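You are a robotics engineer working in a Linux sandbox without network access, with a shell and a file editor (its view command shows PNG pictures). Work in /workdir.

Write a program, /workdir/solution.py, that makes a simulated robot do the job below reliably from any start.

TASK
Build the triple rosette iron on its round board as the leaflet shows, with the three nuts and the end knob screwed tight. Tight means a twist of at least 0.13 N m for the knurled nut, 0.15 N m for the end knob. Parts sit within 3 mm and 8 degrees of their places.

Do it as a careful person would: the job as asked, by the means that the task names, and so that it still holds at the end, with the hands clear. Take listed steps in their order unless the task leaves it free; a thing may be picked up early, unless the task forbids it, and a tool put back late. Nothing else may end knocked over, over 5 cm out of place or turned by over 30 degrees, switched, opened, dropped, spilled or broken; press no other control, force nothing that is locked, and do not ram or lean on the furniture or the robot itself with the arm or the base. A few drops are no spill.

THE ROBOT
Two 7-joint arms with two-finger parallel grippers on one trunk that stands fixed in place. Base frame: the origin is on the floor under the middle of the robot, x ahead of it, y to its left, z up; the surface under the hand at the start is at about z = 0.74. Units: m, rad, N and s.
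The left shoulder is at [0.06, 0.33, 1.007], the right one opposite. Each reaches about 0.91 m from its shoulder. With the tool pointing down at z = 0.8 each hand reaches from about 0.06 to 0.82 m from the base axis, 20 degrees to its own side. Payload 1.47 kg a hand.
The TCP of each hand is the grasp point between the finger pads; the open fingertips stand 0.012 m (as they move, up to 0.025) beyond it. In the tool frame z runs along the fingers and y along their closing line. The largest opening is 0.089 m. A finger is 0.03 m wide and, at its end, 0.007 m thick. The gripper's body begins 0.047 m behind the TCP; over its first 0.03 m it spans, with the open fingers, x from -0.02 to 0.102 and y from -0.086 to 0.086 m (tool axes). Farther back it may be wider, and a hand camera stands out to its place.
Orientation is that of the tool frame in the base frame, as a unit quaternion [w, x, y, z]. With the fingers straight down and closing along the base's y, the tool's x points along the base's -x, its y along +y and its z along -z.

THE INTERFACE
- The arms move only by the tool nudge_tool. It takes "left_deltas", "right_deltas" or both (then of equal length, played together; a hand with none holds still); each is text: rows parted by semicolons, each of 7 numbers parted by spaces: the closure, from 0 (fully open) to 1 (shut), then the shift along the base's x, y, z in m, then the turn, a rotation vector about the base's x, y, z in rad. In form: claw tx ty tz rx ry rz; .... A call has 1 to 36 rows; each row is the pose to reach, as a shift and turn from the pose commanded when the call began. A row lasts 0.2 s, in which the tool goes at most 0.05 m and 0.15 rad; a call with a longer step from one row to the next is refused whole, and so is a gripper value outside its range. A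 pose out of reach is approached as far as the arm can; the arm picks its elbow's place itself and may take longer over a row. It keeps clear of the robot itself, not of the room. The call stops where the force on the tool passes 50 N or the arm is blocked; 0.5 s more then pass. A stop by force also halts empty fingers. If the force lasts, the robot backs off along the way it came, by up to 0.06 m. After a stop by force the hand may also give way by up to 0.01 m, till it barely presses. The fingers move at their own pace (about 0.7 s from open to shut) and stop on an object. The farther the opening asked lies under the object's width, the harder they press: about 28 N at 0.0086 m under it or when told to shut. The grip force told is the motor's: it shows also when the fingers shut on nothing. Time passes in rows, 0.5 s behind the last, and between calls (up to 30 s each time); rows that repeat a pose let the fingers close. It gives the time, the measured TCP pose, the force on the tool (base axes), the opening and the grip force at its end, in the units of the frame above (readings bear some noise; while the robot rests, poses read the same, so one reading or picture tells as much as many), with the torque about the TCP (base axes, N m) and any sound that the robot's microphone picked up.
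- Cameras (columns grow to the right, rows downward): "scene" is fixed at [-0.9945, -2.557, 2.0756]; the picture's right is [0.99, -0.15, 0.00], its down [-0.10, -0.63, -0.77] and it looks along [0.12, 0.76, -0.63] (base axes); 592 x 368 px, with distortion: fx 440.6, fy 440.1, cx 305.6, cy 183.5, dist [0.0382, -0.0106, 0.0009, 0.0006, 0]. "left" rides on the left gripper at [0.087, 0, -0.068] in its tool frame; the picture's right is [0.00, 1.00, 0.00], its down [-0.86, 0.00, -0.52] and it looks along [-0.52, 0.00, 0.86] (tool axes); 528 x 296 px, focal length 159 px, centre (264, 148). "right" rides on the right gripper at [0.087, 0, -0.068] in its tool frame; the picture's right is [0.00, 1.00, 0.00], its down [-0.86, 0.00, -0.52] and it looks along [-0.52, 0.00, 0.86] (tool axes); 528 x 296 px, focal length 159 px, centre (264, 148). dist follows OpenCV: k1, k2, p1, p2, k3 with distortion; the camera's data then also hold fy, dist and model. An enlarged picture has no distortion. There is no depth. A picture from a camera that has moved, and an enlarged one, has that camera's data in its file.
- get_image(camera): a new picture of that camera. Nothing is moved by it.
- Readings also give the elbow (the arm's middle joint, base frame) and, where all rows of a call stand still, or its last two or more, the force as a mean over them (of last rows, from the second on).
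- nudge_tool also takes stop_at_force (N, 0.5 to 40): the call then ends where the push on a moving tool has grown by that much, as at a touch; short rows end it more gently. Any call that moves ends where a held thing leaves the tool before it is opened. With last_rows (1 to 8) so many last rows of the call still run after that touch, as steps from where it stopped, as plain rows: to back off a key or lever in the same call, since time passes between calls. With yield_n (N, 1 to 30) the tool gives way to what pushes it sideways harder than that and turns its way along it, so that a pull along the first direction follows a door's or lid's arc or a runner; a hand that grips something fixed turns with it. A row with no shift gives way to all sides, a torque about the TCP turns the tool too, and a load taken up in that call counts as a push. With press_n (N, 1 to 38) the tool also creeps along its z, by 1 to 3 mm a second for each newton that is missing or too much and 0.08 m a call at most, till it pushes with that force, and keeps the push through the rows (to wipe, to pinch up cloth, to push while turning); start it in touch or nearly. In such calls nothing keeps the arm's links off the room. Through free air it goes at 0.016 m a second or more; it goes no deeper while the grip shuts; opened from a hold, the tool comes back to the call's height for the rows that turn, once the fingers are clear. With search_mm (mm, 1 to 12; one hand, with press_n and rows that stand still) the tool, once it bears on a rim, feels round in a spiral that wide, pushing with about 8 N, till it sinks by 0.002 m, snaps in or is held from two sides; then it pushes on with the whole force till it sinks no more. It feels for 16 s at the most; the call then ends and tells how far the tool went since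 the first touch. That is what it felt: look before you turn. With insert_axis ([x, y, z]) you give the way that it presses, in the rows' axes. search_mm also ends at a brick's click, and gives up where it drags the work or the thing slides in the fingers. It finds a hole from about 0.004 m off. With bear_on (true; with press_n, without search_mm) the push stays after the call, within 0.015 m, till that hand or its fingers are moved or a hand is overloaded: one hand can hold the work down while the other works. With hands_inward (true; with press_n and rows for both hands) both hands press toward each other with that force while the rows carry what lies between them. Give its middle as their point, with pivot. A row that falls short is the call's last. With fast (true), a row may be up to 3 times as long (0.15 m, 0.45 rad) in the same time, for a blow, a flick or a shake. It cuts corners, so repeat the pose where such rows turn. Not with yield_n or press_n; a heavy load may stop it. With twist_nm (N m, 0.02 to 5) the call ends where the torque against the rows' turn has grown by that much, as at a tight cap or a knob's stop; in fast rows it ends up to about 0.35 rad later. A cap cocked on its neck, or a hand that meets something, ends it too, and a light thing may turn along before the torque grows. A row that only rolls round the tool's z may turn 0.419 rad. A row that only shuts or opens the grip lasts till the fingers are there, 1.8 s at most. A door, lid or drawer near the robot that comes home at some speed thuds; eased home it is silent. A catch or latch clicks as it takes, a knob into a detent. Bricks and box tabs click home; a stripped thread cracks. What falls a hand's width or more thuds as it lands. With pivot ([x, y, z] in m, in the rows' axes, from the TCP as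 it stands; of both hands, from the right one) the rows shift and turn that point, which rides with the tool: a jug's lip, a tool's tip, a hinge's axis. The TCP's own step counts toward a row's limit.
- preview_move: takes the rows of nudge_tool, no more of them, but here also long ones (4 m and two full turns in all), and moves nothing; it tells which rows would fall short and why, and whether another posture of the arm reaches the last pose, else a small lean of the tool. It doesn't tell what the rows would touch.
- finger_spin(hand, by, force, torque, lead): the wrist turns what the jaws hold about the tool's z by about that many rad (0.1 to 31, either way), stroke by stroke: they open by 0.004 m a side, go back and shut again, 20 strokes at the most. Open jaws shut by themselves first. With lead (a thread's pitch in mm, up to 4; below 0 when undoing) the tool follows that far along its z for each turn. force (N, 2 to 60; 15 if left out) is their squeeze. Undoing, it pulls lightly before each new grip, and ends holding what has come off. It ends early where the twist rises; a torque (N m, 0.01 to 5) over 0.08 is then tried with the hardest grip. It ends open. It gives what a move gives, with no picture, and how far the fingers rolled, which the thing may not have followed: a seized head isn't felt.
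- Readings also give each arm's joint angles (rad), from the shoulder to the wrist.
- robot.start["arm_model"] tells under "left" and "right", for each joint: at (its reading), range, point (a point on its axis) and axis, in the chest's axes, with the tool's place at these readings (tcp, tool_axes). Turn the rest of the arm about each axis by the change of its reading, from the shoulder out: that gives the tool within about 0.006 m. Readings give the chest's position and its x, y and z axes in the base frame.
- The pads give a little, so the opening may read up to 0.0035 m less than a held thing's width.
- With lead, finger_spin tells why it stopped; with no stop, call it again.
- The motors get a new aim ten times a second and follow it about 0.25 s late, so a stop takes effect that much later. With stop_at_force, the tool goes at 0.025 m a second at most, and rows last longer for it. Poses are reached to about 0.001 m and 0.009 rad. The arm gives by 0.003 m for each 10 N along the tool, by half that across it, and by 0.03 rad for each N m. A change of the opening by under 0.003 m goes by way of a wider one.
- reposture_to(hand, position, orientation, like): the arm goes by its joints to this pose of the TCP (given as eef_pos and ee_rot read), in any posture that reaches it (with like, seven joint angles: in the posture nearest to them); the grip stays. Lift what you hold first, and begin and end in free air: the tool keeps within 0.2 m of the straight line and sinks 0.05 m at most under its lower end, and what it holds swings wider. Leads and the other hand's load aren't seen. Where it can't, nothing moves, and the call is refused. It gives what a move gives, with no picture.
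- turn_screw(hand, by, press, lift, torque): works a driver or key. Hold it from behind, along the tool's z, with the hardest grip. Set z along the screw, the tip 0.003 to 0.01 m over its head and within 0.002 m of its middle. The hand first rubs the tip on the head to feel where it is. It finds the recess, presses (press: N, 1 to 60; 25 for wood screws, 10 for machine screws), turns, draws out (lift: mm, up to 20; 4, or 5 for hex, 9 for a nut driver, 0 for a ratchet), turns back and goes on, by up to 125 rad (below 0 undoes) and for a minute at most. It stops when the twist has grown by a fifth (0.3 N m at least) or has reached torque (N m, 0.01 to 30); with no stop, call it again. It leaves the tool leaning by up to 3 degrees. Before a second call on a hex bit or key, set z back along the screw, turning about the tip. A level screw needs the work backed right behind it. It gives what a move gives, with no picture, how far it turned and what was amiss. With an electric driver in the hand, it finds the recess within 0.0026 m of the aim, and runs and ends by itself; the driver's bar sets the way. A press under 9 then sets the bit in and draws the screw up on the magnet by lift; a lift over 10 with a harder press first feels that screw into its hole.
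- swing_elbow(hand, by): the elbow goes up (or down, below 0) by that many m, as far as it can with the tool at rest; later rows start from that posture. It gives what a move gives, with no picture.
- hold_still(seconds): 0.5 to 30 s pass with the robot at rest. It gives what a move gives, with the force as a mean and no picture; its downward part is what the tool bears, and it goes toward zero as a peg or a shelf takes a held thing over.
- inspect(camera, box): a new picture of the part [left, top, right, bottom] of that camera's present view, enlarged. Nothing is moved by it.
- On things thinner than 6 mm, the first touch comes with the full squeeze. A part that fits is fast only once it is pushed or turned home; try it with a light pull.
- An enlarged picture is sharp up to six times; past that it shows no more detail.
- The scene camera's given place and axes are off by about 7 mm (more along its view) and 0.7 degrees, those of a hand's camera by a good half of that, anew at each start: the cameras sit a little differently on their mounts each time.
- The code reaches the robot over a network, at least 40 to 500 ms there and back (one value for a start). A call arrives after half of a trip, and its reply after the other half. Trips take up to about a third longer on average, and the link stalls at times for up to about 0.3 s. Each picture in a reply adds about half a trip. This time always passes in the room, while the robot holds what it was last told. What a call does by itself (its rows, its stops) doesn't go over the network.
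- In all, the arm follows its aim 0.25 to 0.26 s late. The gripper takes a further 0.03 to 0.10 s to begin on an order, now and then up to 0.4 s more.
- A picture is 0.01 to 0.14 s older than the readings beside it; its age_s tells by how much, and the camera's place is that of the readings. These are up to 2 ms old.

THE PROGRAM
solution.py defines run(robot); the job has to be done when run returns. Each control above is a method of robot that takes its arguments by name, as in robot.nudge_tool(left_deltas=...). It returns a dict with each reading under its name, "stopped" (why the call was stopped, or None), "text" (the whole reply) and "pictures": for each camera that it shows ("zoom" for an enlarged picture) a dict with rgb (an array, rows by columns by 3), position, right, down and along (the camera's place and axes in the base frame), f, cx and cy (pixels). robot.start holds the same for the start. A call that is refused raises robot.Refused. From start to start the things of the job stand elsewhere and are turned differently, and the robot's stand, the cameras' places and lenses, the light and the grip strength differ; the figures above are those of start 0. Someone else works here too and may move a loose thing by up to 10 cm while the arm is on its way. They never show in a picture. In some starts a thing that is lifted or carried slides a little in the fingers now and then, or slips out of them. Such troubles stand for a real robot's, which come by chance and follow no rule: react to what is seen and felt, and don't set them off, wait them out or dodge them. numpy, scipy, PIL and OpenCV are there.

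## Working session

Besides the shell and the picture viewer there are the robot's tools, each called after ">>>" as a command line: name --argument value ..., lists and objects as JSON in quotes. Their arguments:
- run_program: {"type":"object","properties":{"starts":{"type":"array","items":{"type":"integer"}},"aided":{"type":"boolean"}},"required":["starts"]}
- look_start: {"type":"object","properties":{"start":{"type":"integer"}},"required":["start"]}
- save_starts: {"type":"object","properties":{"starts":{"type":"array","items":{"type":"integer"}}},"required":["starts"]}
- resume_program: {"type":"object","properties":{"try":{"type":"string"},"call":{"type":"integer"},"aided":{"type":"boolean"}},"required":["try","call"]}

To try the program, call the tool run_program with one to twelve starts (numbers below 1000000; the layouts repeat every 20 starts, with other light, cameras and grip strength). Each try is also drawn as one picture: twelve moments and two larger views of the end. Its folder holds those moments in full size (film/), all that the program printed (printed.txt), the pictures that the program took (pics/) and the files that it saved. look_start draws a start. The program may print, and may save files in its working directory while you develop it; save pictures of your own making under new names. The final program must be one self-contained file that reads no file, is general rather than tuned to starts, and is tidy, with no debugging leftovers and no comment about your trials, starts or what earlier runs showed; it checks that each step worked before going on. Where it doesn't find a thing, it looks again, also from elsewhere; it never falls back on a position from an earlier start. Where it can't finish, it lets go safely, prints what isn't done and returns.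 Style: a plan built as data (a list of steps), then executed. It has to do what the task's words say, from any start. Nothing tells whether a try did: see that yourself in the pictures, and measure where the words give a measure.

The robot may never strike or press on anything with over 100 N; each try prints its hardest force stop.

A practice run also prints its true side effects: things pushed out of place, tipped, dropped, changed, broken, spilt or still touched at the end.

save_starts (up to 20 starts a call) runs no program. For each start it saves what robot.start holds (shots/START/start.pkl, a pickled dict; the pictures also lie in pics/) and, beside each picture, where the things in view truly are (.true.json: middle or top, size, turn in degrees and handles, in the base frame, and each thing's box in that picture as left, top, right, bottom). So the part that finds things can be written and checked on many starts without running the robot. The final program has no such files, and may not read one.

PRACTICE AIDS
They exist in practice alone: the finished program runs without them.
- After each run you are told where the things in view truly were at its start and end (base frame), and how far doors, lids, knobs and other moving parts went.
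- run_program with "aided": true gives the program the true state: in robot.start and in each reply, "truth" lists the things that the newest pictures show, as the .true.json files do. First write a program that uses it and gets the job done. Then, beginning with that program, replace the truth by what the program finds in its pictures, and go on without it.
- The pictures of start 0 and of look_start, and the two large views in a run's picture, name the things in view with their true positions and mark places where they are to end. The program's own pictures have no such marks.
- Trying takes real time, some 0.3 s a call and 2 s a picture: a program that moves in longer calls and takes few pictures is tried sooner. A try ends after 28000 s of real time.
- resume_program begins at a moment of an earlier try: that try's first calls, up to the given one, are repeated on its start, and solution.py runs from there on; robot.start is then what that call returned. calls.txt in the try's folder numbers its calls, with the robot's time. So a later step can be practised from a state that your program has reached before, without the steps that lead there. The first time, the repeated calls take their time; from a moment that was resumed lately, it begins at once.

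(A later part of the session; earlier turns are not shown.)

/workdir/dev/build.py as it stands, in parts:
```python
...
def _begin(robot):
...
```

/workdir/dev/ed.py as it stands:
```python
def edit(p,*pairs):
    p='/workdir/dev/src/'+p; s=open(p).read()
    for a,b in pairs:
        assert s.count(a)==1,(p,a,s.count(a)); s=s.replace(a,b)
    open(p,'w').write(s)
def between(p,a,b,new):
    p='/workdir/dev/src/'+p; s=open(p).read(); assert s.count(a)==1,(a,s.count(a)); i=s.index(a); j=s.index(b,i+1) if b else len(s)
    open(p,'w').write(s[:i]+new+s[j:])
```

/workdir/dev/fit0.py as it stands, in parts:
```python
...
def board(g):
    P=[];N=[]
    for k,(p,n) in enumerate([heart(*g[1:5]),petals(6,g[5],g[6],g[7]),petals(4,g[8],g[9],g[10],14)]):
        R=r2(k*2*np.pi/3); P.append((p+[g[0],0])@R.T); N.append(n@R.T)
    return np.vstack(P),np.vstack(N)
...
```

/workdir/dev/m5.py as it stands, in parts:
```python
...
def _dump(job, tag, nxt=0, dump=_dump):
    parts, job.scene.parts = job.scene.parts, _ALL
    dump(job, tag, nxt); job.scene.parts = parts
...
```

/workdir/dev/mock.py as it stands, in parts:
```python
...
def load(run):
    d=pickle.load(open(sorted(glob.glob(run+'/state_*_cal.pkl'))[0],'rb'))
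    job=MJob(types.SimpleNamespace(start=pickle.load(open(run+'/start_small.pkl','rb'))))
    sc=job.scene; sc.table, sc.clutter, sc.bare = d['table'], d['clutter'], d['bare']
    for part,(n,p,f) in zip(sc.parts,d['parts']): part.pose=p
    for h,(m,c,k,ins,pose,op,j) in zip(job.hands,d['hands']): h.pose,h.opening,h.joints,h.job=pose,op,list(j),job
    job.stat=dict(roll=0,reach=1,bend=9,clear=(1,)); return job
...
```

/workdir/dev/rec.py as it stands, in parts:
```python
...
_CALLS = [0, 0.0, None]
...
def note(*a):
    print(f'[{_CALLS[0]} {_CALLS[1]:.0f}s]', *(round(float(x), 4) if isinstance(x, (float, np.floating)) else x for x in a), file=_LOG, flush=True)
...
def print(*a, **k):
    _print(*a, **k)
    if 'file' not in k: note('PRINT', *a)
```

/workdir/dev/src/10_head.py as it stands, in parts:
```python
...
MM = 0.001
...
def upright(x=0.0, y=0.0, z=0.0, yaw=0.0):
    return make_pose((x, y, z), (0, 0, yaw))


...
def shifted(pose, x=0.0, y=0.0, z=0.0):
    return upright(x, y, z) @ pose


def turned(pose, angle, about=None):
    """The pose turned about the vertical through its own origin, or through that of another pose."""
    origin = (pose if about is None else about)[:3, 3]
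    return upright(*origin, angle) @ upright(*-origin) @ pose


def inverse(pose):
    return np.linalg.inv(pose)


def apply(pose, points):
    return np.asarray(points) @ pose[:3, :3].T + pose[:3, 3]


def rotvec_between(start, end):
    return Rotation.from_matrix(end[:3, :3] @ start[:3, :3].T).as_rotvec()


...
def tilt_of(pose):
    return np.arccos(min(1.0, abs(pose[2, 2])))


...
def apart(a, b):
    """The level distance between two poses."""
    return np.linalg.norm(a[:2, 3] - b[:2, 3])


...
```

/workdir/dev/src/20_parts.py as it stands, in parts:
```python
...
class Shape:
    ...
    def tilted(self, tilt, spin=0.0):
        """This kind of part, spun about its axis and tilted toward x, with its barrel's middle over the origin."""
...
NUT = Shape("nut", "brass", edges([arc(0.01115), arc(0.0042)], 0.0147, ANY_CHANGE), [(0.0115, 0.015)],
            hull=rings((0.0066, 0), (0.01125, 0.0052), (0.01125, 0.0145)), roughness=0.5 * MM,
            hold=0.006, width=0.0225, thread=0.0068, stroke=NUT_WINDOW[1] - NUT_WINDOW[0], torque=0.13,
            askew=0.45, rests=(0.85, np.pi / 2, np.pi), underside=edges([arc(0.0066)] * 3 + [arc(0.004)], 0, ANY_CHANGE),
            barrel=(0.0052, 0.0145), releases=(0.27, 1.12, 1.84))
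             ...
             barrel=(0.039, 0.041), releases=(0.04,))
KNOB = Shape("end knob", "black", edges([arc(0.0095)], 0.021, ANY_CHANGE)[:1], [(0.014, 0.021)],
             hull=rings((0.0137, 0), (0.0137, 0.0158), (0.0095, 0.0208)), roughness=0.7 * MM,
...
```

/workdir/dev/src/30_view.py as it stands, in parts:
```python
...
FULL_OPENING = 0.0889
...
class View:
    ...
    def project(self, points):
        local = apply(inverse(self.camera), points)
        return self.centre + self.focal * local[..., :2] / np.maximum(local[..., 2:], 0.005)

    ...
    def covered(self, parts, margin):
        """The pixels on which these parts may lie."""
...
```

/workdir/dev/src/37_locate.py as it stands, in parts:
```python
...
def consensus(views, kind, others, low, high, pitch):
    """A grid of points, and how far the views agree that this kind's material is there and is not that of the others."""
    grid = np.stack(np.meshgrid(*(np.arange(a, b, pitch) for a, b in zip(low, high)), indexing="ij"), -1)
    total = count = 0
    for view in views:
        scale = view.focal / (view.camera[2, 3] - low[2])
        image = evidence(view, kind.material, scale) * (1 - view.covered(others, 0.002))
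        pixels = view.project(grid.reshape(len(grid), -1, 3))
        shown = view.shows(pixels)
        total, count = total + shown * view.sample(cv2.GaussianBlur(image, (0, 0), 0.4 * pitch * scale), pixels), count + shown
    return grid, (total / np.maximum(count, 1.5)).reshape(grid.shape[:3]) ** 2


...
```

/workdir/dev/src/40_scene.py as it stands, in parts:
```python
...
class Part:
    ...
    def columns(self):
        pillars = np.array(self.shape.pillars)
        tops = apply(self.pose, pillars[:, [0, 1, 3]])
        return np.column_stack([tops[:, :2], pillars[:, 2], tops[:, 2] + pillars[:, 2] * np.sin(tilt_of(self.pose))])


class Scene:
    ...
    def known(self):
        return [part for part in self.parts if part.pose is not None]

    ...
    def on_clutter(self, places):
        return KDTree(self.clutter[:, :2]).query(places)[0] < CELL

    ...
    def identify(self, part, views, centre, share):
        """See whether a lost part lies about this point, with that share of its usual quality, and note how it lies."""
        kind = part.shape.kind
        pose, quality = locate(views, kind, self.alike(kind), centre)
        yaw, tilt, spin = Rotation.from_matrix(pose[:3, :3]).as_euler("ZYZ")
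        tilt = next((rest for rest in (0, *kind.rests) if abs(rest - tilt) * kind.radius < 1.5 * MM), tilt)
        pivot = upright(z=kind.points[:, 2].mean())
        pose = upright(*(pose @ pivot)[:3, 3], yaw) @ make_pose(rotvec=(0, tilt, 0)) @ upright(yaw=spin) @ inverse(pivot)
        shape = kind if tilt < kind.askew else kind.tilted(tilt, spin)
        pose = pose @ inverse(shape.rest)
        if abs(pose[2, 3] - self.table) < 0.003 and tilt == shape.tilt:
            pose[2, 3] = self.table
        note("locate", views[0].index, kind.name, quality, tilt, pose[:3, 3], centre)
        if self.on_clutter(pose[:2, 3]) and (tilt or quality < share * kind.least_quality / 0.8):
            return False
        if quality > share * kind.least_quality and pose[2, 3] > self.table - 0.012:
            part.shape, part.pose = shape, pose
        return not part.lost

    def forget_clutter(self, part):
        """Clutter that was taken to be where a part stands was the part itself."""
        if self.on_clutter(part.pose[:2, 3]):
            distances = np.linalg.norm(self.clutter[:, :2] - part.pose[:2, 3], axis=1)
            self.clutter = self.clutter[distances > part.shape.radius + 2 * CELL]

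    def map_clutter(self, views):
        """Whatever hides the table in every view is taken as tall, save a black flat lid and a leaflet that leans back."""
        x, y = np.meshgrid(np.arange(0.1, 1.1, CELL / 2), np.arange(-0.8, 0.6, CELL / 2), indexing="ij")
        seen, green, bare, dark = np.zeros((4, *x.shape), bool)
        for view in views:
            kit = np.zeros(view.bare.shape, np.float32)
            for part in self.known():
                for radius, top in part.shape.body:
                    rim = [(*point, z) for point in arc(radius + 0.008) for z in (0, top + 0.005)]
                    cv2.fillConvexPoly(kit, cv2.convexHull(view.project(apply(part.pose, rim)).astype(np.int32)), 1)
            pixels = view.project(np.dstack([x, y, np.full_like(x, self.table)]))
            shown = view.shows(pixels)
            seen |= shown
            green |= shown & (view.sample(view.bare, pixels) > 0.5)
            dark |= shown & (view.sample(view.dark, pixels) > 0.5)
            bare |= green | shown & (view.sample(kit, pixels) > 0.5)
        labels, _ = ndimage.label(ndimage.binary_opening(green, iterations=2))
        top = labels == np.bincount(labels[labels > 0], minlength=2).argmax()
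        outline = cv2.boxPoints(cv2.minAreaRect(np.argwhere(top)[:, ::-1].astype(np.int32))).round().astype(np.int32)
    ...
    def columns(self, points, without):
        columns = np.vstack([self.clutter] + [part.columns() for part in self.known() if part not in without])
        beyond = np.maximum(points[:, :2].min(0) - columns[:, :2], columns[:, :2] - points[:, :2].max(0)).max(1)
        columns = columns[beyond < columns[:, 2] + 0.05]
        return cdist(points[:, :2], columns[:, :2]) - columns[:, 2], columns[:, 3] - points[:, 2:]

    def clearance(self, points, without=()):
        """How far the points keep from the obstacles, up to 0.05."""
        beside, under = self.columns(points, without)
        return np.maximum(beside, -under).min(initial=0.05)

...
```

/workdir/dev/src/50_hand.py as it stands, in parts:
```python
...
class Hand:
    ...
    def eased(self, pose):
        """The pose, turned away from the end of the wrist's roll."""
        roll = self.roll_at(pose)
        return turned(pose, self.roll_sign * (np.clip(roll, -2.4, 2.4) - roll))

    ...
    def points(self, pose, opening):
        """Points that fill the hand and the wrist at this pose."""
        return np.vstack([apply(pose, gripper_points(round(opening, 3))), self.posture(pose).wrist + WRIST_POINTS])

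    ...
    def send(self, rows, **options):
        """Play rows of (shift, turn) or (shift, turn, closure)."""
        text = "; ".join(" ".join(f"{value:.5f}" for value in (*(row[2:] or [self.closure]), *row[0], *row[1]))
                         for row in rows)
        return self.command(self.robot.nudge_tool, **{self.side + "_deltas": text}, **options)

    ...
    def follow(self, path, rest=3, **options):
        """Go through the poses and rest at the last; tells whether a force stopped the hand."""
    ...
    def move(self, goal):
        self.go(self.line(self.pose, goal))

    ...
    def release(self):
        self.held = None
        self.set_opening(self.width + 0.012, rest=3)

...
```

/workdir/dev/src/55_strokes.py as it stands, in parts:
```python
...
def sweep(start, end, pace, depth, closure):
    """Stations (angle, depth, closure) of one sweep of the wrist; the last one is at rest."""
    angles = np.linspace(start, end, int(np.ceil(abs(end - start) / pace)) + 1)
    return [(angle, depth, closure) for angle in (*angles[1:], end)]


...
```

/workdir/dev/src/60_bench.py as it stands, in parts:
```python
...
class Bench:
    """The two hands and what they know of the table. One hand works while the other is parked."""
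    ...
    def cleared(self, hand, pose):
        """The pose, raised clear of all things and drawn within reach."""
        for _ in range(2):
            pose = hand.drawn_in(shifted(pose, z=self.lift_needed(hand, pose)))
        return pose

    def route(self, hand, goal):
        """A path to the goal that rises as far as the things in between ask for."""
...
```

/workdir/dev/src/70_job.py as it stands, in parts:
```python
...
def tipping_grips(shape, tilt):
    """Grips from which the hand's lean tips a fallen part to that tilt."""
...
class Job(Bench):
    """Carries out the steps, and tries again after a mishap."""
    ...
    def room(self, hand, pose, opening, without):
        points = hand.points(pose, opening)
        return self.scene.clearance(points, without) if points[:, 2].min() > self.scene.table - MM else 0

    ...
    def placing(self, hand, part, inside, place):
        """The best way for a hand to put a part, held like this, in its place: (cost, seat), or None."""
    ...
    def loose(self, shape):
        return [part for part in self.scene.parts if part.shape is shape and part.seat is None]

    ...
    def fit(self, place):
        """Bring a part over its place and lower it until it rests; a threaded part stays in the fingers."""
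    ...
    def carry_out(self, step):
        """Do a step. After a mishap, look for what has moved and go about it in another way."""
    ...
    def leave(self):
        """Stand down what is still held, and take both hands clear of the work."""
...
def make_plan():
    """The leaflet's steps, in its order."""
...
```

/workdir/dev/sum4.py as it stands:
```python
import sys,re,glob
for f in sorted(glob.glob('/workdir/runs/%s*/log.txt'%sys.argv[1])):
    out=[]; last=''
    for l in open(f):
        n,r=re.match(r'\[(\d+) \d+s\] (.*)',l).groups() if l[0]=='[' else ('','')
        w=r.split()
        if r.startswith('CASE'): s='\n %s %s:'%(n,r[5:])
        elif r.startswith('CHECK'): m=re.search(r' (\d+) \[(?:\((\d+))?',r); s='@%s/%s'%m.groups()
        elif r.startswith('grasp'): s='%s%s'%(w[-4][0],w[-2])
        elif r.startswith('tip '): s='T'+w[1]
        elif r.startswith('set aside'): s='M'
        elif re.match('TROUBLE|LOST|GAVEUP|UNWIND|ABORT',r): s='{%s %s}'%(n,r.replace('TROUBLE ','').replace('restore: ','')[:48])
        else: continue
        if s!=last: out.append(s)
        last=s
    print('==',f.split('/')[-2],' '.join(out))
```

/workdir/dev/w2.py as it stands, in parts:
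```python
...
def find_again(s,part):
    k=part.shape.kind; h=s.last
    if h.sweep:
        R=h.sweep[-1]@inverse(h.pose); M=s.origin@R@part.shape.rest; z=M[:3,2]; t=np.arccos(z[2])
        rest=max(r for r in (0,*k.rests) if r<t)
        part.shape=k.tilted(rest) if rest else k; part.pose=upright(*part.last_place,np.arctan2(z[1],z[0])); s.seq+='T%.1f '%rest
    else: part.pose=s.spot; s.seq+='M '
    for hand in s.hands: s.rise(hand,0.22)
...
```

View /workdir/dev/t.png

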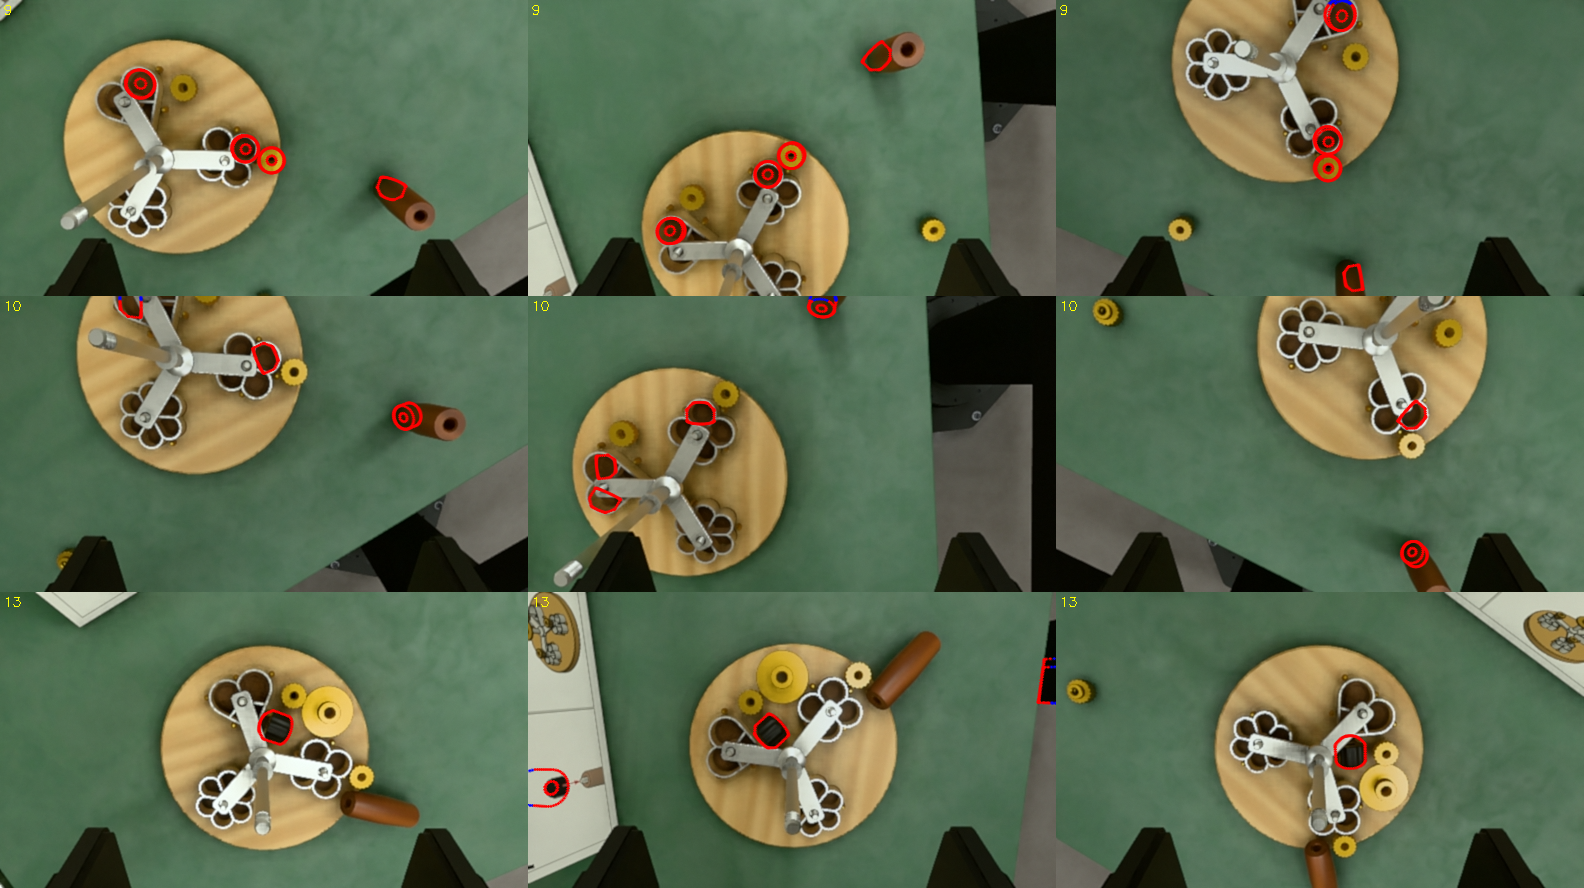

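```bash
cd /workdir/dev; python - <<'E'
from ed import *
edit('37_locate.py',("np.maximum(count, 1.5)","np.maximum(count, 2)"))
between('40_scene.py',"        if self.on_clutter(pose[:2, 3]) and (tilt","    def forget_clutter",'''        buried = self.clearance(apply(pose, shape.points)) < -0.005
        if quality > (0.8 if buried else share * kind.least_quality) and pose[2, 3] > self.table - 0.012:
            part.shape, part.pose = shape, pose
        return not part.lost

''')
edit('40_scene.py',('''        """See whether a lost part lies about this point, with that share of its usual quality, and note how it lies."""
''','''        """See whether a lost part lies about this point, and how. That takes a share of a sighting's usual quality,
        but a very good one where the part would lie within another thing."""
'''))
between('40_scene.py',"            kit = np.zeros(view.bare.shape","            pixels = view.project(np.dstack","""            kit = view.covered([(part.pose, [(0, 0, *size) for size in part.shape.body]) for part in self.known()], 0.008)
""") if 0 else None
E
(timeout 500 python g4.py 12 13 4 24 21 16 > g1a.txt 2>&1 &) ; timeout 500 python g4.py 8 9 10 11 30 ; cat g1a.txt
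cat > m6.py <<'E'

_TN = {'nut': 'knurl', 'end knob': 'end k', 'stem': 'three'}
_find = Bench.find_again
def _found(self, part):
    _find(self, part)
    kind = part.shape.kind; name = _TN.get(kind.name, kind.name[:5])
    ts = [(t['tilt'], t['centre']) for t in _CALLS[2] or [] if t['name'][:5] == name and np.hypot(*(t['centre'][:2] - part.pose[:2, 3])) < 0.06]
    note('CHECK', kind.name, round(np.degrees(part.shape.tilt or tilt_of(part.pose))), ts, 'r', apart(part.pose, self.board.pose), 'z', part.pose[2, 3] - self.scene.table)
Bench.find_again = _found
_PENDING = []
_come_over = Job.come_over
def _slipping(job, hand, part, inside, place):
    if _PENDING and hand.held:
        rng = _PENDING.pop()
        seat = job.placing(hand, part, hand.inside, place)[1]
        tool = shifted(job.board.pose @ seat @ inverse(hand.inside), z=place.entry - place.seat[2, 3] + 0.024)
        goal = job.cleared(hand, hand.eased(turned(tool, -part.shape.stroke / 2)))
        path = job.route(hand, goal)
        limit = 0.125 if rng.random() < 0.6 else 9
        cut = int(rng.choice([i for i, p in enumerate(path) if i > 0 and apart(p @ hand.inside, job.board.pose) < limit]))
        path = path + [path[-1]] * 3
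        if cut > 4: hand.follow(path[:cut - 3], rest=0); path = path[cut - 3:]; cut = 3
        aim = hand.pose; opened = 1 - (hand.width + 0.008) / FULL_OPENING
        note('DROP', part.shape.name, (inverse(job.board.pose) @ path[cut] @ hand.inside)[:3, 3])
        hand.held = None
        hand.send([(p[:3, 3] - aim[:3, 3], rotvec_between(aim, p), opened if i >= cut else hand.closure) for i, p in enumerate(path[:cut + 3])])
        hand.held = part
        hand.send([(np.zeros(3), np.zeros(3))] * 4)
        note('NOT DROPPED')
    return _come_over(job, hand, part, inside, place)
Job.come_over = _slipping
def _set_on(job, place):
    job.fit(place)
    for hand in job.hands:
        if hand.held: hand.release(); hand.move(shifted(hand.pose, z=0.02))
def run(robot):
    robot, job = _begin(robot)
    plan = make_plan()
    for step in plan[:2]: job.carry_out(step)
    rng = np.random.default_rng(int(abs(job.board.pose[0, 3]) * 1e7))
    for k, step in enumerate(plan[2:]):
        note('CASE', step.arguments[0].shape.name)
        _PENDING[:] = [rng] if rng.random() < (0.6 if k < 3 else 0.9) else []
        try:
            job.carry_out(step._replace(action=_set_on)); note('SET'); _dump(job, f'next{k + 3}', k + 3)
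        except GaveUp as e:
            note('GAVEUP', e); job.leave()
            if k < 4: break
            bad = [p for p in job.scene.parts if p.lost or p.shape.tilt] or job.loose(step.arguments[0].shape)[:1]
            for part in bad:
                if part.pose is not None: job.scene.clutter = np.vstack([job.scene.clutter, part.columns()])
                part.shape = replace(part.shape.kind); part.pose = part.last_place = None
            if k in (7, 8): break
    job.leave()
E
```

```text
8 nut 0 [d13 q0.87 Y f0.81 -> q0.83 Y t0 f1.00 [-0.6 -0.1 -1. ]] [d38 q0.68 Y f0.71 -> q0.58 n t22] [d67 q0.71 n] [d56 q0.77 n] 0.5s 84s
9 nut 0 [d1 q0.90 Y f1.00 -> q0.88 Y t0 f1.00 [-0.5 -0.4 -0.4]] [d130 q0.65 n] [d112 q0.56 n] [d32 q0.79 n] 0.3s 71s
10 nut 180 [d371 q0.53 n] [d289 q0.79 n] [d260 q0.68 n] [d188 q0.72 n] 0.4s 44s
11 heat guard 22 [d9 q0.95 Y f1.00 -> q0.89 Y t21 f1.00 [ 0.3  0.  -0.4]] [d71 q0.62 n] [d175 q0.62 n] [d48 q0.68 n] 0.4s 87s
30 flower mould 27 [d11 q0.98 Y f0.00 -> q0.93 Y t26 f0.00 [ 0.1  0.  -0.2]] [d225 q0.16 n] [d167 q0.25 n] [d186 q0.18 n] 0.4s 23s
4 clover mould 46 [d7 q0.72 Y f0.00 -> q0.61 Y t46 f0.00 [-0.7  0.5 -1.3]] [d229 q0.36 n] [d181 q0.14 n] [d204 q0.21 n] 0.5s 50s
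12 wooden grip 109 [d27 q0.89 Y f0.78 -> q0.93 Y t71 f0.79 [-0.4  0.1  0.4]] [d28 q0.89 Y f0.78 -> q0.93 Y t71 f0.79 [-0.4  0.1  0.4]] [d171 q0.68 n] [d70 q0.58 n] 0.5s 45s
13 end knob 90 [d3 q0.72 n] [d174 q0.46 n] [d217 q0.93 Y f1.00 FALSE] [d166 q0.52 Y f0.14 FALSE] 0.2s 24s
16 clover mould 33 [d2 q0.94 Y f0.00 -> q0.87 Y t32 f0.00 [-0.5 -0.3 -0.4]] [d181 q0.11 n] [d217 q0.16 n] [d190 q0.17 n] 0.3s 41s
21 flower mould 21 [d21 q0.99 Y f0.00 -> q0.88 Y t21 f0.00 [-0.   0.1  0.3]] [d177 q0.26 n] [d205 q0.19 n] [d191 q0.08 n] 0.6s 44s
24 flower mould 139 [d18 q0.85 Y f0.00 -> q0.80 Y t140 f0.00 [ 0.5 -0.4 -0.3]] [d213 q0.34 n] [d114 q0.22 n] [d42 q0.34 n] 0.3s 75s
```

```bash
cd /workdir/dev; python - <<'E'
from ed import *
edit('40_scene.py',("quality > (0.8 if buried else share * kind.least_quality)","quality > share * (0.95 if buried else kind.least_quality)"))
E
timeout 500 python w2.py 1 2 | tail -20; python build.py m6.py
```

```text
Traceback (most recent call last):
  File "/workdir/dev/w2.py", line 47, in <module>
    job.restore()
    ~~~~~~~~~~~^^
  File "src", line 1550, in restore
  File "src", line 1526, in tip_up
  File "/workdir/dev/w2.py", line 19, in pick
    def pick(s,part,hand,g): s.last=g; s.origin=part.pose.copy(); pk(s,part,hand,g); s.seq+=hand.side[0]+'F'*(g.width!=part.shape.width)
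                                                                                                         ~~~^^~~~~~~~~~~~~~~~~~~~~~~~~~~
TypeError: can't multiply sequence by non-int of type 'numpy.bool'
```

```bash
cd /workdir/dev; sed -i "s/'F'\*(g.width!=part.shape.width)/'F'*bool(g.width!=part.shape.width)/; s/upright(\*part.last_place,np/upright(*part.last_place[:2],s.scene.table,np/" w2.py; (timeout 400 python w2.py 2 2 > a0.txt 2>&1 &); timeout 400 python w2.py 1 2 2>&1 | tail -20; cat a0.txt
```

```text
0 0 nut 3.14 [ 0.444 -0.021] room 0.017 dboard 0.405 r FAIL there is no free spot for the nut cpu 45
4 0 nut 3.14 [ 0.548 -0.032] room 0.025 dboard 0.160 l FAIL there is no free spot for the nut cpu 82
4 1 nut 3.14 [0.418 0.015] room 0.032 dboard 0.378 r FAIL there is no free spot for the nut cpu 58
5 0 nut 3.14 [ 0.473 -0.174] room 0.011 dboard 0.382 r FAIL there is no free spot for the nut cpu 64
6 0 nut 0.85 [0.432 0.031] room 0.013 dboard 0.173  FAIL no hand can take the fallen nut cpu 0
7 0 wooden grip 1.57 [ 0.51  -0.563] room -0.009 dboard 0.495  FAIL no hand can take the fallen wooden grip cpu 0
10 1 wooden grip 1.57 [ 0.589 -0.403] room -0.006 dboard 0.368  FAIL no hand can take the fallen wooden grip cpu 0
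11 0 nut 3.14 [ 0.385 -0.372] room 0.989 dboard 0.443 r FAIL there is no free spot for the nut cpu 41
13 1 end knob 3.14 [ 0.458 -0.183] room 0.015 dboard 0.195 lM lT1.6 lT0.0  ok cpu 16
14 1 nut 1.57 [ 0.406 -0.049] room 0.007 dboard 0.119  FAIL no hand can take the fallen nut cpu 1
1 0 nut 1.57 [ 0.549 -0.262] room -0.000 dboard 0.112  FAIL no hand can take the fallen nut cpu 0
2 0 nut 3.14 [ 0.27  -0.191] room 0.989 dboard 0.356 l FAIL there is no free spot for the nut cpu 77
2 1 nut 3.14 [ 0.461 -0.125] room 0.022 dboard 0.419 r FAIL there is no free spot for the nut cpu 39
4 0 wooden grip 1.57 [0.46  0.027] room -0.026 dboard 0.115  FAIL no hand can take the fallen wooden grip cpu 0
4 1 nut 1.57 [ 0.396 -0.01 ] room 0.001 dboard 0.187  FAIL no hand can take the fallen nut cpu 0
5 1 nut 3.14 [ 0.377 -0.016] room 0.989 dboard 0.382 r FAIL there is no free spot for the nut cpu 69
8 0 nut 3.14 [0.669 0.052] room 0.989 dboard 0.159 l FAIL there is no free spot for the nut cpu 76
10 0 nut 3.14 [0.629 0.12 ] room 0.989 dboard 0.341 l FAIL there is no free spot for the nut cpu 73
```

```bash
cd /workdir/dev; sed -n '/^def tipping_grips/,/^def over/p' src_bak6/70_job.py; sed -n '/    def tipping/,/    def spots_for/p' src_bak6/70_job.py;  sed -n '/    def tilted/,/    def edges/p' src_bak6/20_parts.py; grep -n "LEAN_RANGE =" src_bak6/70_job.py; cat > v10.py <<'E'
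from mock import *
runs=sorted(glob.glob('../runs/02[23]_*'))
job=load(runs[8]); sc=job.scene; part=sc.parts[5]; part.shape=NUT.tilted(np.pi); part.pose=upright(0.669,0.052,sc.table)
G=list(tipping_grips(part.shape,1.84)); print(len(G),part.shape.waist,part.shape.width,part.shape.radius)
h=job.hands[0]
for g in G[::24]:
    print(round(g.cost,2),round(np.arcsin(g.pose[2,0]),2),round(np.arcsin(g.sweep[-1][2,0]),2),[round(1000*(h.points(part.pose@p,g.width+g.play)[:,2].min()-sc.table),1) for p in (g.pose,*g.sweep)])
E
python v10.py
```

```text
def tipping_grips(shape, tilt):
    """Grips from which the hand's lean tips a fallen part to that tilt."""
    stages = [shape.tilted(stage) for stage in np.linspace(shape.tilt, tilt, 5)]
    before, after = (apply(stages[end].rest, (0, 0, np.mean(shape.barrel)))[2] for end in (0, -1))
    aside = np.linspace(-0.008, 0.008, 17)
    for yaw, change in ((0, tilt - shape.tilt), (np.pi, shape.tilt - tilt)):
        for lean in np.linspace(LEAN_RANGE[0] - min(change, 0), LEAN_RANGE[1] - max(change, 0), 5):
            depths = [(height - PAD * abs(np.sin(angle)) + aside * np.sin(angle)) / np.cos(angle)
                      for height, angle in ((before - 0.002, lean), (after + 0.002, lean + change))]
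            depth = np.minimum(*depths).clip(max=0.01) - 0.01 * np.abs(aside)
            grip = tool_pose((0, 0, before), yaw, lean) @ upright(aside[depth.argmax()], 0, depth.max() - fingertip(shape.width))
            bite = depth.max() + np.ptp(shape.barrel) / 2 * abs(grip[:3, 2] @ shape.rest[:3, 2])
            for turn in ([0] if shape.period else YAWS) if bite > 0.003 else []:
                poses = [upright(yaw=turn) @ stage.rest @ inverse(shape.rest) @ grip for stage in stages]
                yield Grip(500 * max(0, 0.006 - bite) + 2 * abs(lean) + 4 * tilt, shape.width, poses[0], poses[1:])


def over(part, grip, gap):
    def tipping(self, part):
        """The best way to tip a fallen part toward upright where it lies."""
        shape = part.shape
        tilts = [rest + shape.slack for rest in (0, *shape.rests) if 0 < shape.tilt - rest < 1.6]
        return self.best_way(part, [grip for tilt in tilts for grip in tipping_grips(shape, tilt)])

    def spots_for(self, hand, way_on):
    def tilted(self, tilt):
        """This kind of part as it lies tilted toward x, with the middle of its barrel over the origin."""
        kind = self.kind
        rest = make_pose(rotvec=(0, tilt, 0)) @ upright(z=-np.mean(kind.barrel))
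        rest = shifted(rest, z=-apply(rest, kind.hull)[:, 2].min())
        hull = apply(rest, kind.hull)
        shape = replace(kind, rows=edges_at(kind.rows, rest), underside=edges_at(kind.underside, rest), hull=hull,
                        body=[(np.hypot(*hull[:, :2].T).max(), hull[:, 2].max())], period=TURN * (tilt < np.pi), hold=0.003)
        shape.kind, shape.rest, shape.tilt = kind, rest, tilt
        return shape

    def edges(self, view, pose):
11:LEAN_RANGE = (-0.55, 1.1)  # beyond it the gripper's body meets the table
96 0.00515 0.022386856818479052 0.011204710807446441
9.12 -0.3 1.0 [np.float64(2.9), np.float64(9.7), np.float64(6.3), np.float64(2.2), np.float64(-2.1)]
8.41 -0.2 1.1 [np.float64(3.1), np.float64(7.3), np.float64(4.6), np.float64(1.5), np.float64(-1.8)]
7.56 -0.1 1.2 [np.float64(3.2), np.float64(4.6), np.float64(2.5), np.float64(0.2), np.float64(-8.7)]
7.36 -0.0 1.3 [np.float64(3.3), np.float64(1.9), np.float64(0.6), np.float64(-0.7), np.float64(-36.5)]
```

```bash
cd /workdir/dev; python - <<'E'
from ed import *
edit('70_job.py',("points[:, 2].min() > self.scene.table - MM else 0","points[:, 2].min() > self.scene.table - 0.003 else 0"))
E
(timeout 400 python w2.py 2 2 > a0.txt 2>&1 &); timeout 400 python w2.py 1 2 2>&1 | tail -20; sleep 20; cat a0.txt
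```

```text
6 0 nut 0.85 [0.432 0.031] room 0.013 dboard 0.173  FAIL no hand can take the fallen nut cpu 0
7 0 wooden grip 1.57 [ 0.51  -0.563] room -0.009 dboard 0.495  FAIL no hand can take the fallen wooden grip cpu 0
10 1 wooden grip 1.57 [ 0.589 -0.403] room -0.006 dboard 0.368  FAIL no hand can take the fallen wooden grip cpu 0
14 1 nut 1.57 [ 0.406 -0.049] room 0.007 dboard 0.119  FAIL no hand can take the fallen nut cpu 1
0.9 40
1 0 nut 1.57 [ 0.549 -0.262] room -0.000 dboard 0.112  FAIL no hand can take the fallen nut cpu 0
4 0 wooden grip 1.57 [0.46  0.027] room -0.026 dboard 0.115  FAIL no hand can take the fallen wooden grip cpu 0
4 1 nut 1.57 [ 0.396 -0.01 ] room 0.001 dboard 0.187  FAIL no hand can take the fallen nut cpu 0
11 1 end knob 3.14 [ 0.485 -0.474] room 0.005 dboard 0.452  FAIL no hand can take the fallen end knob cpu 2
16 1 nut 1.57 [ 0.398 -0.069] room -0.001 dboard 0.112  FAIL no hand can take the fallen nut cpu 0
0.875 40
```

```bash
cd /workdir/dev; python build.py m6.py
```

```text
(no output)
```

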